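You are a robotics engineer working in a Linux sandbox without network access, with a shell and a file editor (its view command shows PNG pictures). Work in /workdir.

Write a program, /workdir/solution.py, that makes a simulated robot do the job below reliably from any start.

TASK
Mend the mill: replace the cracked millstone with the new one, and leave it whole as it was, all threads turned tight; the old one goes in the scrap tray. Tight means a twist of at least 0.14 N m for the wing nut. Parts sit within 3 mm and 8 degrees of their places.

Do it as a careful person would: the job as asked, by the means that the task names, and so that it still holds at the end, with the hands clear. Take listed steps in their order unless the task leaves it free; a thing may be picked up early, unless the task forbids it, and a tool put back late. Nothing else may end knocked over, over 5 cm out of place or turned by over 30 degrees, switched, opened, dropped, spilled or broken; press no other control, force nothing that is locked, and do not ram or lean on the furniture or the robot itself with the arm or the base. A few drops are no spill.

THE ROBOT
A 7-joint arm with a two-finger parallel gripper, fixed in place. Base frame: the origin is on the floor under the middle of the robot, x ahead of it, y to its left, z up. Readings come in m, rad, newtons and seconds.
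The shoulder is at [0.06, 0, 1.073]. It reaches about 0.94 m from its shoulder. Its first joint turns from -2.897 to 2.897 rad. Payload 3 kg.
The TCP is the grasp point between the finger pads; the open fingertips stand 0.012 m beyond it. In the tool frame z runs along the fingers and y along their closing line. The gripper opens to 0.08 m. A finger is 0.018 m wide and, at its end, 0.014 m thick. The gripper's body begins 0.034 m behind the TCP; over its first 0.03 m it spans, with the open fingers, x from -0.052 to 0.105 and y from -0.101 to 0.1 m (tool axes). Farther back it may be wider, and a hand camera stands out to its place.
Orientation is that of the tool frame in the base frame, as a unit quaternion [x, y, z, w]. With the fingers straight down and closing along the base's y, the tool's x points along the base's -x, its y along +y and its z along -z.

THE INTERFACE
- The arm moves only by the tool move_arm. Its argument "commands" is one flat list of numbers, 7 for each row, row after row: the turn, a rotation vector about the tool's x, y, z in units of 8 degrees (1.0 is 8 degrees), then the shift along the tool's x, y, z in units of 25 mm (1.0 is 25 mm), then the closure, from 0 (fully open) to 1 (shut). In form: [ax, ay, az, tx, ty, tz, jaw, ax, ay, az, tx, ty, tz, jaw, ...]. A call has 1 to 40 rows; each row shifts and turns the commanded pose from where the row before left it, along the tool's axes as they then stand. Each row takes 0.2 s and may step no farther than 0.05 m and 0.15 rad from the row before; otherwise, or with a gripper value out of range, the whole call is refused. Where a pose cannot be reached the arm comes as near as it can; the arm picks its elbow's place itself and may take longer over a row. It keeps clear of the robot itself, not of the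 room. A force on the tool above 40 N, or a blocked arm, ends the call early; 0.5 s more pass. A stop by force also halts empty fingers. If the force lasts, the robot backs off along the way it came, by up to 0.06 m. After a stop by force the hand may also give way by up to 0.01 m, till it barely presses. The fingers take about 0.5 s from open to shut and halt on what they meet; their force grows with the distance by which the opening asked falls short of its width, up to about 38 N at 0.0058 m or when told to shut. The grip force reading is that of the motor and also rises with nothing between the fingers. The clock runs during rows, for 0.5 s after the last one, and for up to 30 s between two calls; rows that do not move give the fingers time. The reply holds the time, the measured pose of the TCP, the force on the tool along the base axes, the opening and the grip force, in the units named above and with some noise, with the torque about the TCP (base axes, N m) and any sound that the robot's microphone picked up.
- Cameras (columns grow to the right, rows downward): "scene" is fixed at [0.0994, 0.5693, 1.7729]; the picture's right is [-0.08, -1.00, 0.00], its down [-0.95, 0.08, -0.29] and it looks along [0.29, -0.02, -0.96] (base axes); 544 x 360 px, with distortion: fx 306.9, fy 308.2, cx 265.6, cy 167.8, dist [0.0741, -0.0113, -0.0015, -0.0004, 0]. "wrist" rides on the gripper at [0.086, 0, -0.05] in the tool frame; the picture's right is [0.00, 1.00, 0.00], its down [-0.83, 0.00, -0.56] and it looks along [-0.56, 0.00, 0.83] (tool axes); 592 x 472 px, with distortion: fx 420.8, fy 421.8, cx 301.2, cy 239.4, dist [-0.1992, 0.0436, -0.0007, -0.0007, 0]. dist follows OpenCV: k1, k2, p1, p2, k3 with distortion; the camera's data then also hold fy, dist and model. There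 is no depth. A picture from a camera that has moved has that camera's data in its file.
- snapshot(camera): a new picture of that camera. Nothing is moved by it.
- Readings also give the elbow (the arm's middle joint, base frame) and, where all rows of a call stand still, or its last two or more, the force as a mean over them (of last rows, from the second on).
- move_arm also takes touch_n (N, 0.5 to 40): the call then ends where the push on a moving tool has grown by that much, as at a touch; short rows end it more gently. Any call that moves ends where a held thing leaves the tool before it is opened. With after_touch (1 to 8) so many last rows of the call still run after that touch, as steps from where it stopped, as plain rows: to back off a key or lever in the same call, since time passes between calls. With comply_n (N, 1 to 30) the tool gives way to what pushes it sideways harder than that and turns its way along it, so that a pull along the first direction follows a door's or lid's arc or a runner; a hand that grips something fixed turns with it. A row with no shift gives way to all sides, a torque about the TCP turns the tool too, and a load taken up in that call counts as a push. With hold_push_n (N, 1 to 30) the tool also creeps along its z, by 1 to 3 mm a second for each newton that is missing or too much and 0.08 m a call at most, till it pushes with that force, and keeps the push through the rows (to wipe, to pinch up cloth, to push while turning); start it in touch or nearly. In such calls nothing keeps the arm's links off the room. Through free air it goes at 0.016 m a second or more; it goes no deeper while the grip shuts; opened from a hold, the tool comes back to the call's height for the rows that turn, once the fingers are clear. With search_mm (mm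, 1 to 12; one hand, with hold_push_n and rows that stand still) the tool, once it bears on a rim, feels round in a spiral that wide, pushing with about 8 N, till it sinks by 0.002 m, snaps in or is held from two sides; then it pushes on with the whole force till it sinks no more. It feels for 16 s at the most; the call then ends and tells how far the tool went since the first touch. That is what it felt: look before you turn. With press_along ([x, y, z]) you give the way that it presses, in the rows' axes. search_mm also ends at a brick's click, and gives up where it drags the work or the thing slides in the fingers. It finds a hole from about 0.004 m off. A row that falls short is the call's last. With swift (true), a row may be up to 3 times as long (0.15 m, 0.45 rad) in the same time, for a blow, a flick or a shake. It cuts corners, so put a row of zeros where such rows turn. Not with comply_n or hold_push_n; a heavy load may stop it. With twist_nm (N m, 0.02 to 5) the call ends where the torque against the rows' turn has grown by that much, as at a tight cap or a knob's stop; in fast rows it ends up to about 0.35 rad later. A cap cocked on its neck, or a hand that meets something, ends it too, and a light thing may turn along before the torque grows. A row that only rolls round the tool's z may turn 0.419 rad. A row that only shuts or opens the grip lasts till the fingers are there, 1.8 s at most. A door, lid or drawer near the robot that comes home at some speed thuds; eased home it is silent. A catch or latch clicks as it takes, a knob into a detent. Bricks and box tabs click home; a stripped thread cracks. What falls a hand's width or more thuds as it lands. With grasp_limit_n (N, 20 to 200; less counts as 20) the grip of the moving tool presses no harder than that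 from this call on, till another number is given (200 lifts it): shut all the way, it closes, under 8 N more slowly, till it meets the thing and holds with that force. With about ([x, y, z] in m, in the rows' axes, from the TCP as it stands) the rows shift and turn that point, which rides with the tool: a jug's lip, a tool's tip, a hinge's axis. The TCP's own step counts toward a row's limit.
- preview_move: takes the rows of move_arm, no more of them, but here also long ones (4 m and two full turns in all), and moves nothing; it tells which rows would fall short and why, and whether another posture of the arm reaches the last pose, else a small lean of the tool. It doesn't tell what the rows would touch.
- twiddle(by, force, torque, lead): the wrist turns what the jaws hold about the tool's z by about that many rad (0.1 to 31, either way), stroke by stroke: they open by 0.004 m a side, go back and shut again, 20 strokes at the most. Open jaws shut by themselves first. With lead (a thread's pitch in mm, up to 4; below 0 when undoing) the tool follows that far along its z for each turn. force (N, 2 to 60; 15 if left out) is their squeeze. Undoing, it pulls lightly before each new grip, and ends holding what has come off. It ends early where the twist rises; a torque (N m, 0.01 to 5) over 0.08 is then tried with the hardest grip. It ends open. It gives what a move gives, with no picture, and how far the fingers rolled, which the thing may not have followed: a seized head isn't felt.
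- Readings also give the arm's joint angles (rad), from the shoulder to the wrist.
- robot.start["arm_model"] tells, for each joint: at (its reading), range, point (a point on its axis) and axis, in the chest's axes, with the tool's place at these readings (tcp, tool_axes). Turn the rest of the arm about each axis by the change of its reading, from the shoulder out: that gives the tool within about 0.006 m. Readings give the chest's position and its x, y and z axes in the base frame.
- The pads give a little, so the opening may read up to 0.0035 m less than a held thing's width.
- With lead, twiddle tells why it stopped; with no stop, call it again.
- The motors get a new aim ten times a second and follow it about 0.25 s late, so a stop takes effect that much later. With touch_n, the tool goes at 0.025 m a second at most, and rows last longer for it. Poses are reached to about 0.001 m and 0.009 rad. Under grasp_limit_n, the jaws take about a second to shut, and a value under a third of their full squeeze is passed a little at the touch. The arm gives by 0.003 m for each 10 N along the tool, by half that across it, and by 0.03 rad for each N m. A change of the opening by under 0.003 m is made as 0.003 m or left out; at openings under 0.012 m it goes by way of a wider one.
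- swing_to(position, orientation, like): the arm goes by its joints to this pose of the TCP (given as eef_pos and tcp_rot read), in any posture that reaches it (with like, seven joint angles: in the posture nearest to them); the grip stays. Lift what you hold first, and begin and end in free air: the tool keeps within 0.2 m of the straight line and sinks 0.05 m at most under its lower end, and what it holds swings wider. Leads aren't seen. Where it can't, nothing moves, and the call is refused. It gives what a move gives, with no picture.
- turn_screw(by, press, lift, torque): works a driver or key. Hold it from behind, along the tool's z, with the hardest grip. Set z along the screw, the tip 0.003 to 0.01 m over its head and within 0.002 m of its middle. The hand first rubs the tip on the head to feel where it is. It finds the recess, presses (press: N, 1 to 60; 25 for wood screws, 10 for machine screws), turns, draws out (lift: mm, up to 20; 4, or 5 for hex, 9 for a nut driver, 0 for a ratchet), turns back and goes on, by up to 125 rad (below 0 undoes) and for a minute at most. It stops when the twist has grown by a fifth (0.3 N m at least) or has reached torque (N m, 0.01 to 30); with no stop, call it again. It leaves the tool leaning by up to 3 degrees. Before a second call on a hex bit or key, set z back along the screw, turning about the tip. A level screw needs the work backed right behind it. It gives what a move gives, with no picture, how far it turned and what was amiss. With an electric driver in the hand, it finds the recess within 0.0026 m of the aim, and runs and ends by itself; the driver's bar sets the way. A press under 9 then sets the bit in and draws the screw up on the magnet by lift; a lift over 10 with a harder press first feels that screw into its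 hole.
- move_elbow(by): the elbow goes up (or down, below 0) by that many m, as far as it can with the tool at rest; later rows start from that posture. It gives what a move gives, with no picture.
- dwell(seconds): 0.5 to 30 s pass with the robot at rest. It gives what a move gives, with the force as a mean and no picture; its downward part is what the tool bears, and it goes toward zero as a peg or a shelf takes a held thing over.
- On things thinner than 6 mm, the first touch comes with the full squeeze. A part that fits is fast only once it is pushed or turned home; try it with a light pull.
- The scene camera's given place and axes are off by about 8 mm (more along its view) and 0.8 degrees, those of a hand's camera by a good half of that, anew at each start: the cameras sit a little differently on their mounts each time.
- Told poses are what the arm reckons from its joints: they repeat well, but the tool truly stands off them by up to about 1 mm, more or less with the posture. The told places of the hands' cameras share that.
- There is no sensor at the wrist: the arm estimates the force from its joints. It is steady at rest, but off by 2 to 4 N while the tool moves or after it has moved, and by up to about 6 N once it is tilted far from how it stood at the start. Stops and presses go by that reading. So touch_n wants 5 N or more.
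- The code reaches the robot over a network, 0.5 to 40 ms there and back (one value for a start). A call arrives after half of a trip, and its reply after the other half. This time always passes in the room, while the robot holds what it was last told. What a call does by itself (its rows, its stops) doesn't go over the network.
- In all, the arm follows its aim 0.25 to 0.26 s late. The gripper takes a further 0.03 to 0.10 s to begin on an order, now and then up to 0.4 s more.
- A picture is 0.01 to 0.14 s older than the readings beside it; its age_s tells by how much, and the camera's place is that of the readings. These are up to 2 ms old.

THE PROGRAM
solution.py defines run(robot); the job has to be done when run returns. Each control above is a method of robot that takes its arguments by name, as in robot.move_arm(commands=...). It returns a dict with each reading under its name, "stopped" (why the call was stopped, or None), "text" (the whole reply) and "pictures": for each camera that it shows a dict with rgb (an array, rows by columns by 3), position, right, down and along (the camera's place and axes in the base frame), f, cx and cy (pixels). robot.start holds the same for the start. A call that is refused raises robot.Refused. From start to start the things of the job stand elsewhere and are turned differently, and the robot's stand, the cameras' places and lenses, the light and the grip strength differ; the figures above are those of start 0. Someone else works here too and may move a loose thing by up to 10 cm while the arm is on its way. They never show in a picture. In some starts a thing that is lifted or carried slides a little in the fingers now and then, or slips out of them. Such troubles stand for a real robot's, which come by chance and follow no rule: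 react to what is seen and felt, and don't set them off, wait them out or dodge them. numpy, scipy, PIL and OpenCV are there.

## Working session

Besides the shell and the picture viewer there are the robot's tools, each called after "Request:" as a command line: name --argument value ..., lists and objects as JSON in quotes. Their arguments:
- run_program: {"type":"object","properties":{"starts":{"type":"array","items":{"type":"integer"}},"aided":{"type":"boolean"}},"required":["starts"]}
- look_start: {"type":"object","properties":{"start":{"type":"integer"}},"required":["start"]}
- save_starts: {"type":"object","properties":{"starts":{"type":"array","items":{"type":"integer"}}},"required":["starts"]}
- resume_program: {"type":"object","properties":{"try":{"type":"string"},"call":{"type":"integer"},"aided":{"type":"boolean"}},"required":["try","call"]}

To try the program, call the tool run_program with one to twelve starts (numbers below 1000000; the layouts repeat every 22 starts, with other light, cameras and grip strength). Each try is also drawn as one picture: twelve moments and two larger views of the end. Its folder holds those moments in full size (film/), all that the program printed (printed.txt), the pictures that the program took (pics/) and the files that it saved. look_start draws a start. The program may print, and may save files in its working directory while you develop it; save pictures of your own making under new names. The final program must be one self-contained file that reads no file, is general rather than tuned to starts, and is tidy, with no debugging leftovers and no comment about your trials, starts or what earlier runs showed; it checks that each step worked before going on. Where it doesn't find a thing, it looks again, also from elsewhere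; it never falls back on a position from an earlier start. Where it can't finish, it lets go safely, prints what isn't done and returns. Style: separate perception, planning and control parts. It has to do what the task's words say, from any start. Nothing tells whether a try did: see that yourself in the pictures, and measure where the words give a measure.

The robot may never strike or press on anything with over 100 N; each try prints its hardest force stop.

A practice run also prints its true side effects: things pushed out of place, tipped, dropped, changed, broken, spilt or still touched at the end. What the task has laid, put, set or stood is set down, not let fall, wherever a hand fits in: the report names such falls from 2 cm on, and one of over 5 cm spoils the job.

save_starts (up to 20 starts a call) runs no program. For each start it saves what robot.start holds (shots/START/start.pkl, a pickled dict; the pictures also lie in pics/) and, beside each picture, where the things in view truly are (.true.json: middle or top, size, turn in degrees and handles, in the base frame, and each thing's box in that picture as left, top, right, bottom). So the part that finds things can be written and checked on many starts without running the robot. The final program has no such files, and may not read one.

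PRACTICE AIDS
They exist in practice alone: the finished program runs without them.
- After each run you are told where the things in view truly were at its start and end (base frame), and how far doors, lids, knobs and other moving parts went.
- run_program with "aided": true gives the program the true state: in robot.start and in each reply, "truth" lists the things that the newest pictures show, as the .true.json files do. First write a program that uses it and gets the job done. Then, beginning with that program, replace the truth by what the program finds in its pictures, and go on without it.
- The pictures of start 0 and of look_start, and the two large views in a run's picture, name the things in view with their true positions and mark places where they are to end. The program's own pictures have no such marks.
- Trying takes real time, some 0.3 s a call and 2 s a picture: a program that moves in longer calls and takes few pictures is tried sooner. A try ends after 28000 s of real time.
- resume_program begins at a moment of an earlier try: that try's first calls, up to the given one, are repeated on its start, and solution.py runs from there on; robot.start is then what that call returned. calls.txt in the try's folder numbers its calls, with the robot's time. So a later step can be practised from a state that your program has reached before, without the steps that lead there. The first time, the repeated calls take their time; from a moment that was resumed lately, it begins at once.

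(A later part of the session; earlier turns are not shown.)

View /workdir/runs/057_start20/film.png

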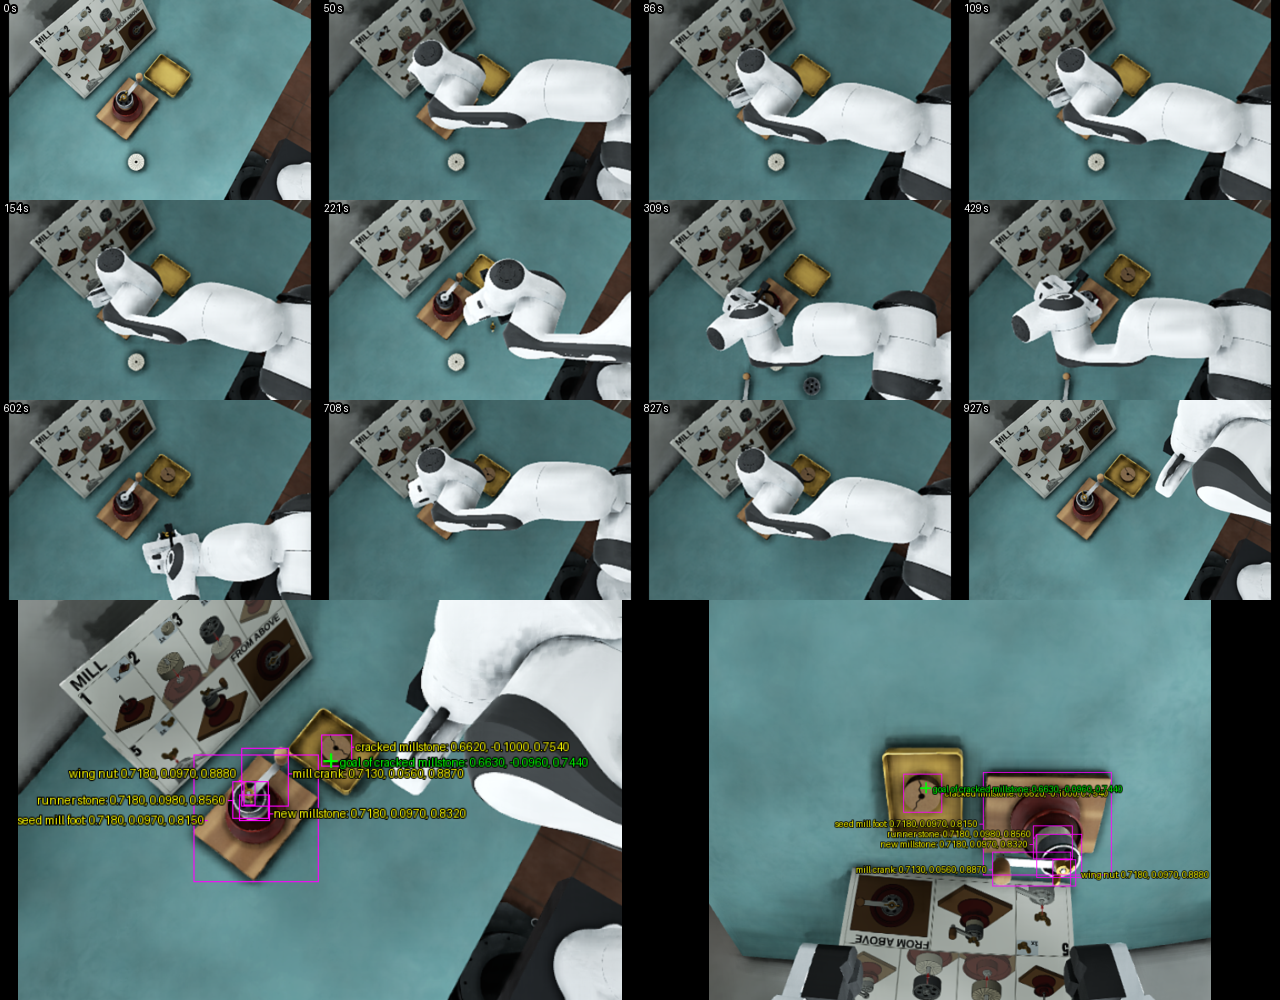

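```bash
cd /workdir; cmp solution.py dev/final_b.py && cmp solution.py runs/057_start21/solution.py && echo same; python - <<'E'
import cv2,glob,numpy as np
for s,a,b,out in ((136,36,66,'a'),(20,20,74,'b')):
    fs=sorted(glob.glob(f'runs/057_start{s}/pics/*wrist.png'))[a:b]
    ims=[]
    for f in fs:
        im=cv2.resize(cv2.imread(f),(222,177) if s==20 else (296,236),interpolation=cv2.INTER_AREA);cv2.putText(im,f.split('/')[-1],(3,14),0,.45,(0,255,255),1);ims.append(im)
    n=8 if s==20 else 6
    while len(ims)%n:ims.append(np.zeros_like(ims[0]))
    cv2.imwrite(f'dev/{out}.png',np.vstack([np.hstack(ims[i:i+n]) for i in range(0,len(ims),n)]))
E
```

```text
same
```

View /workdir/dev/a.png

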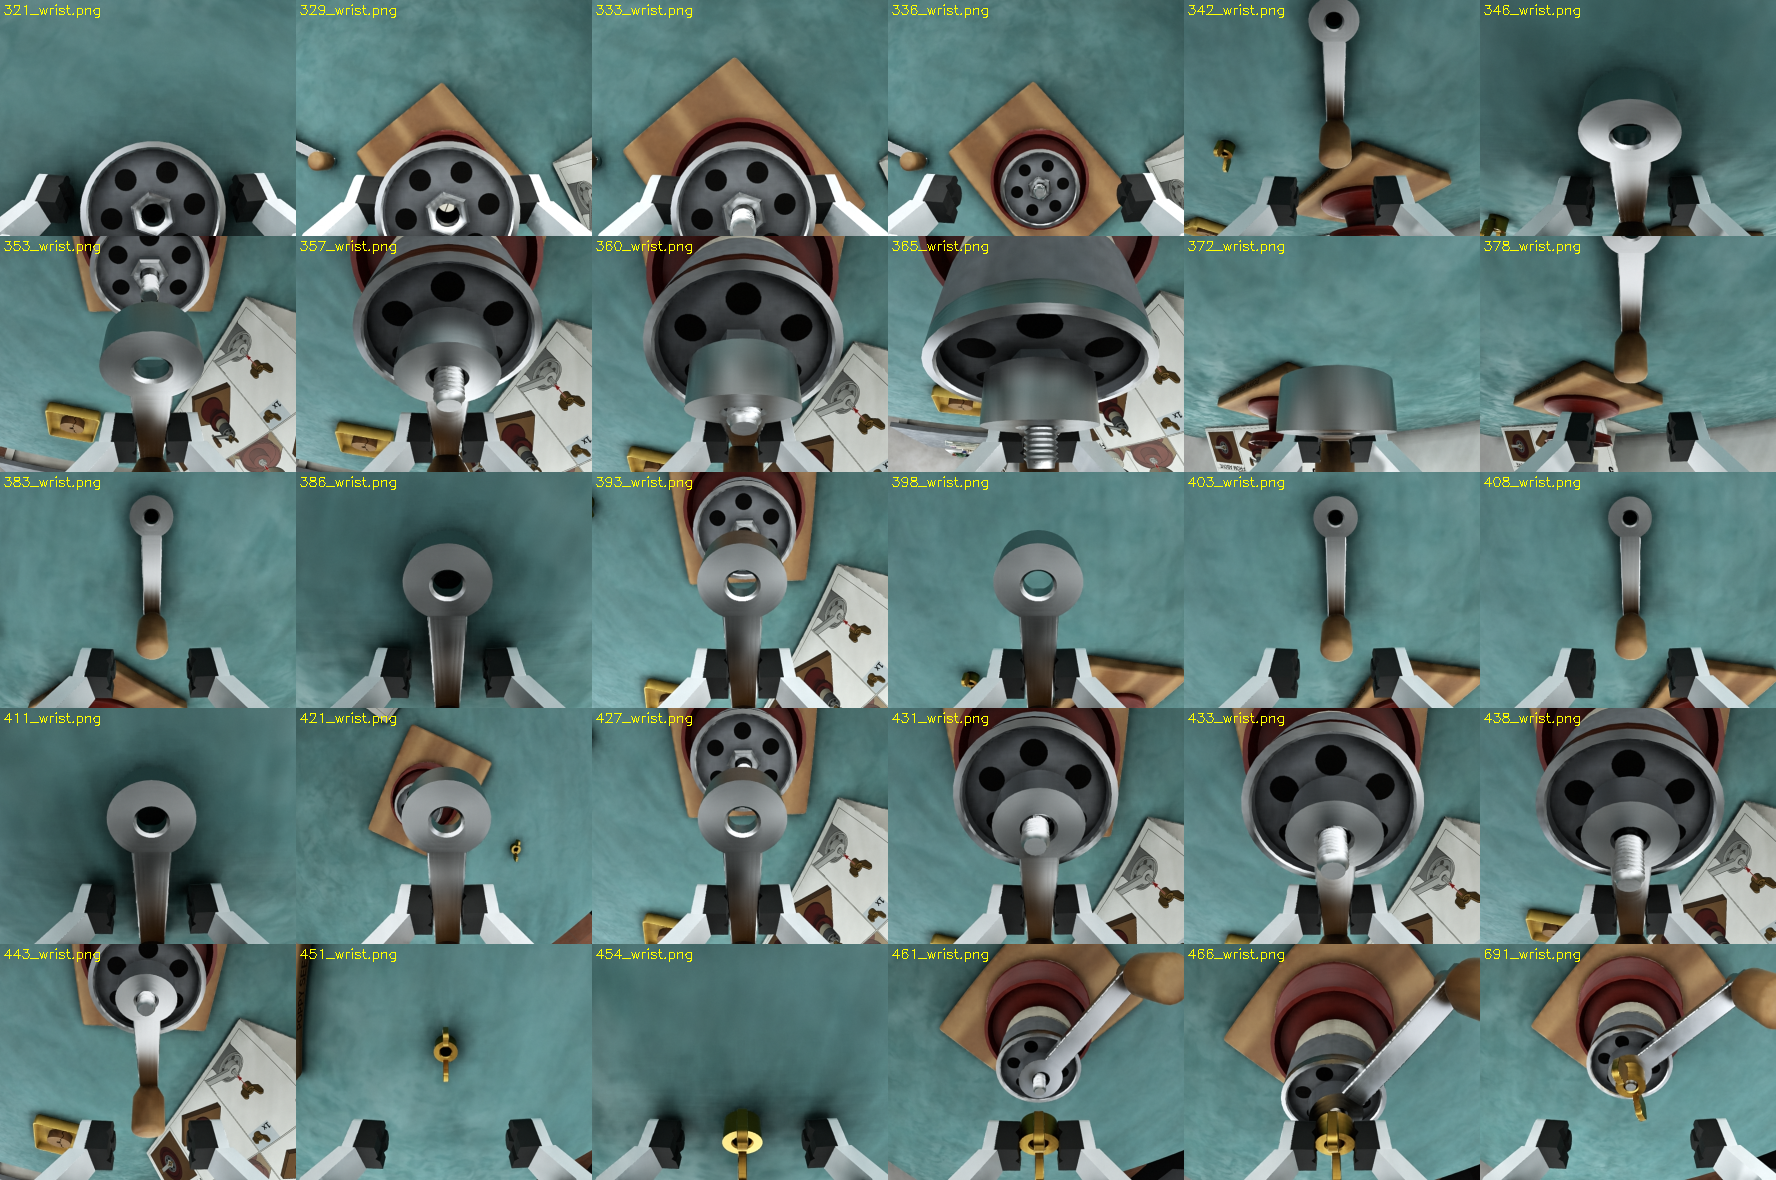

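View /workdir/dev/b.png

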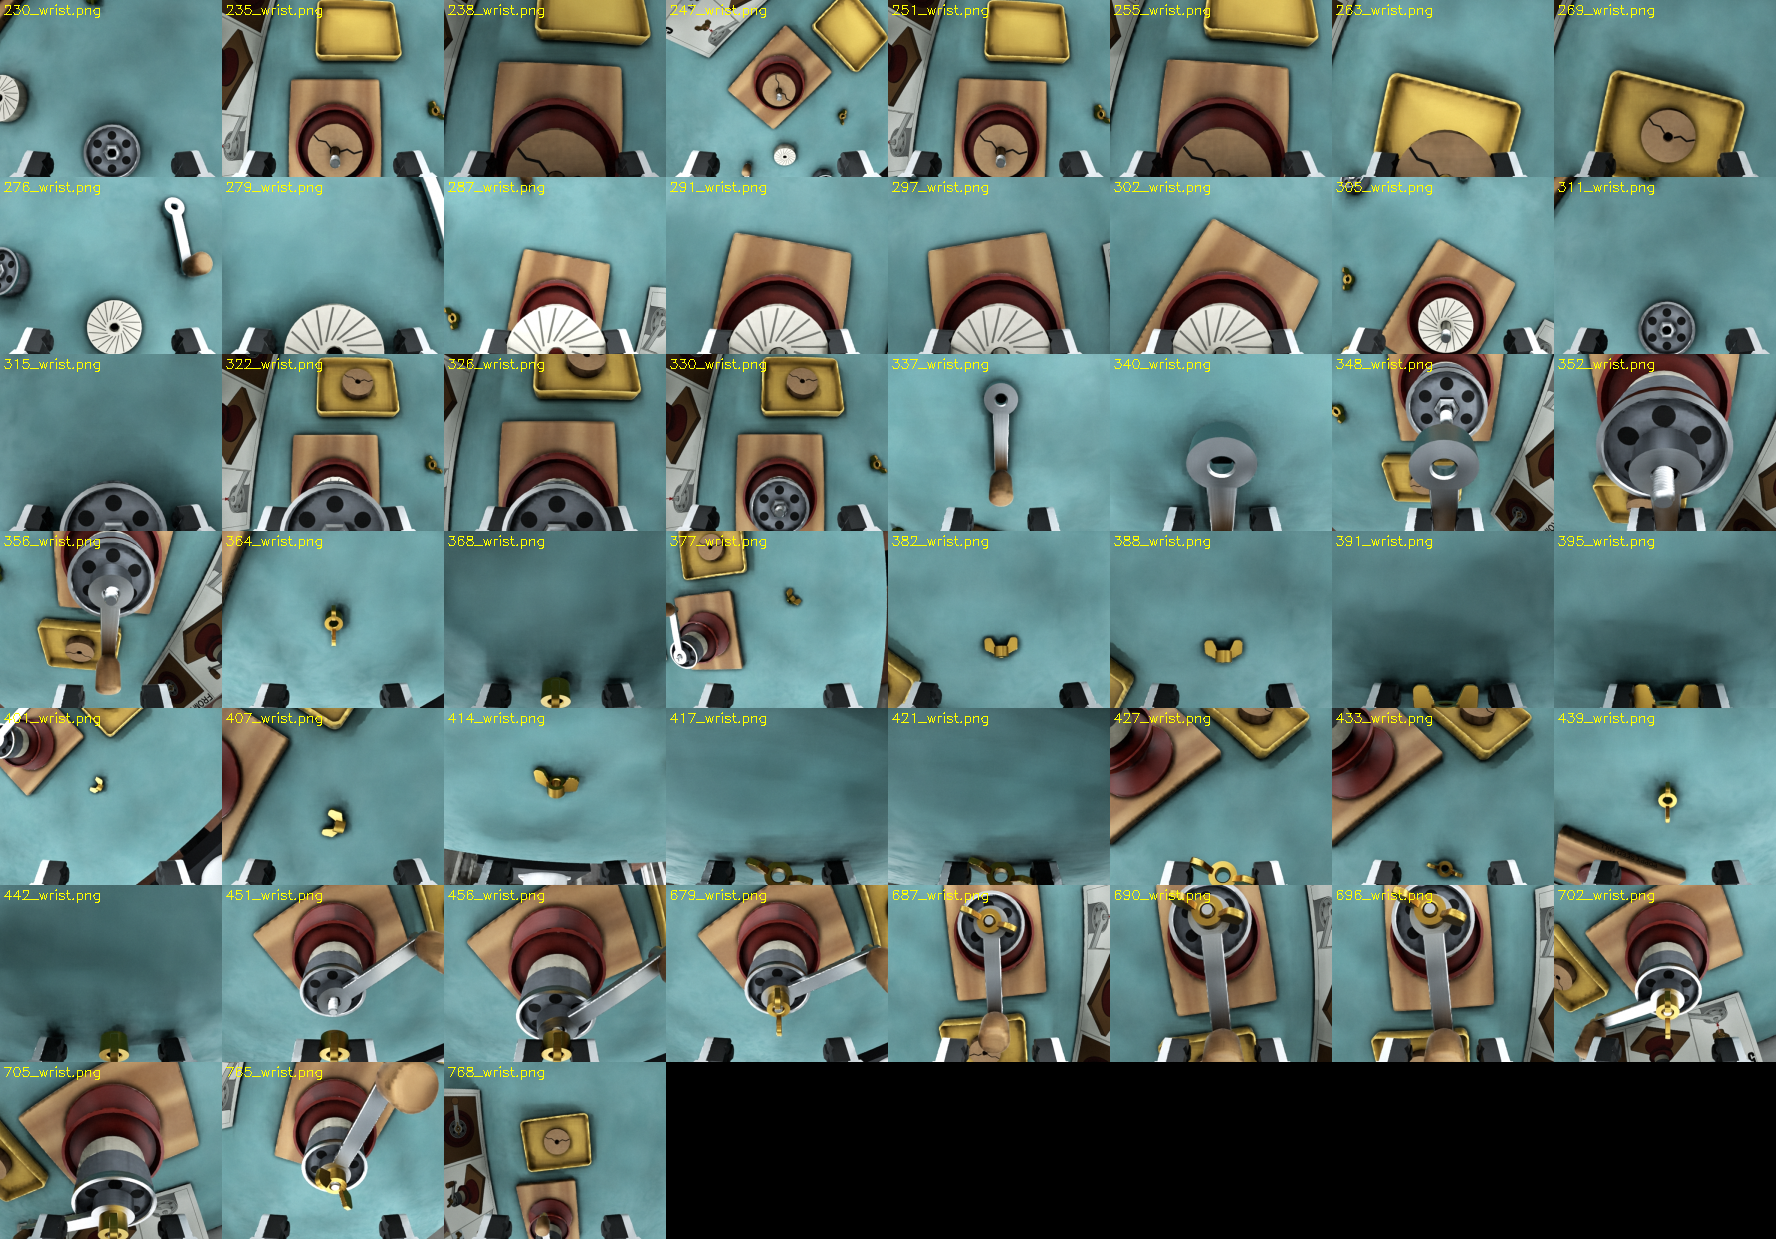

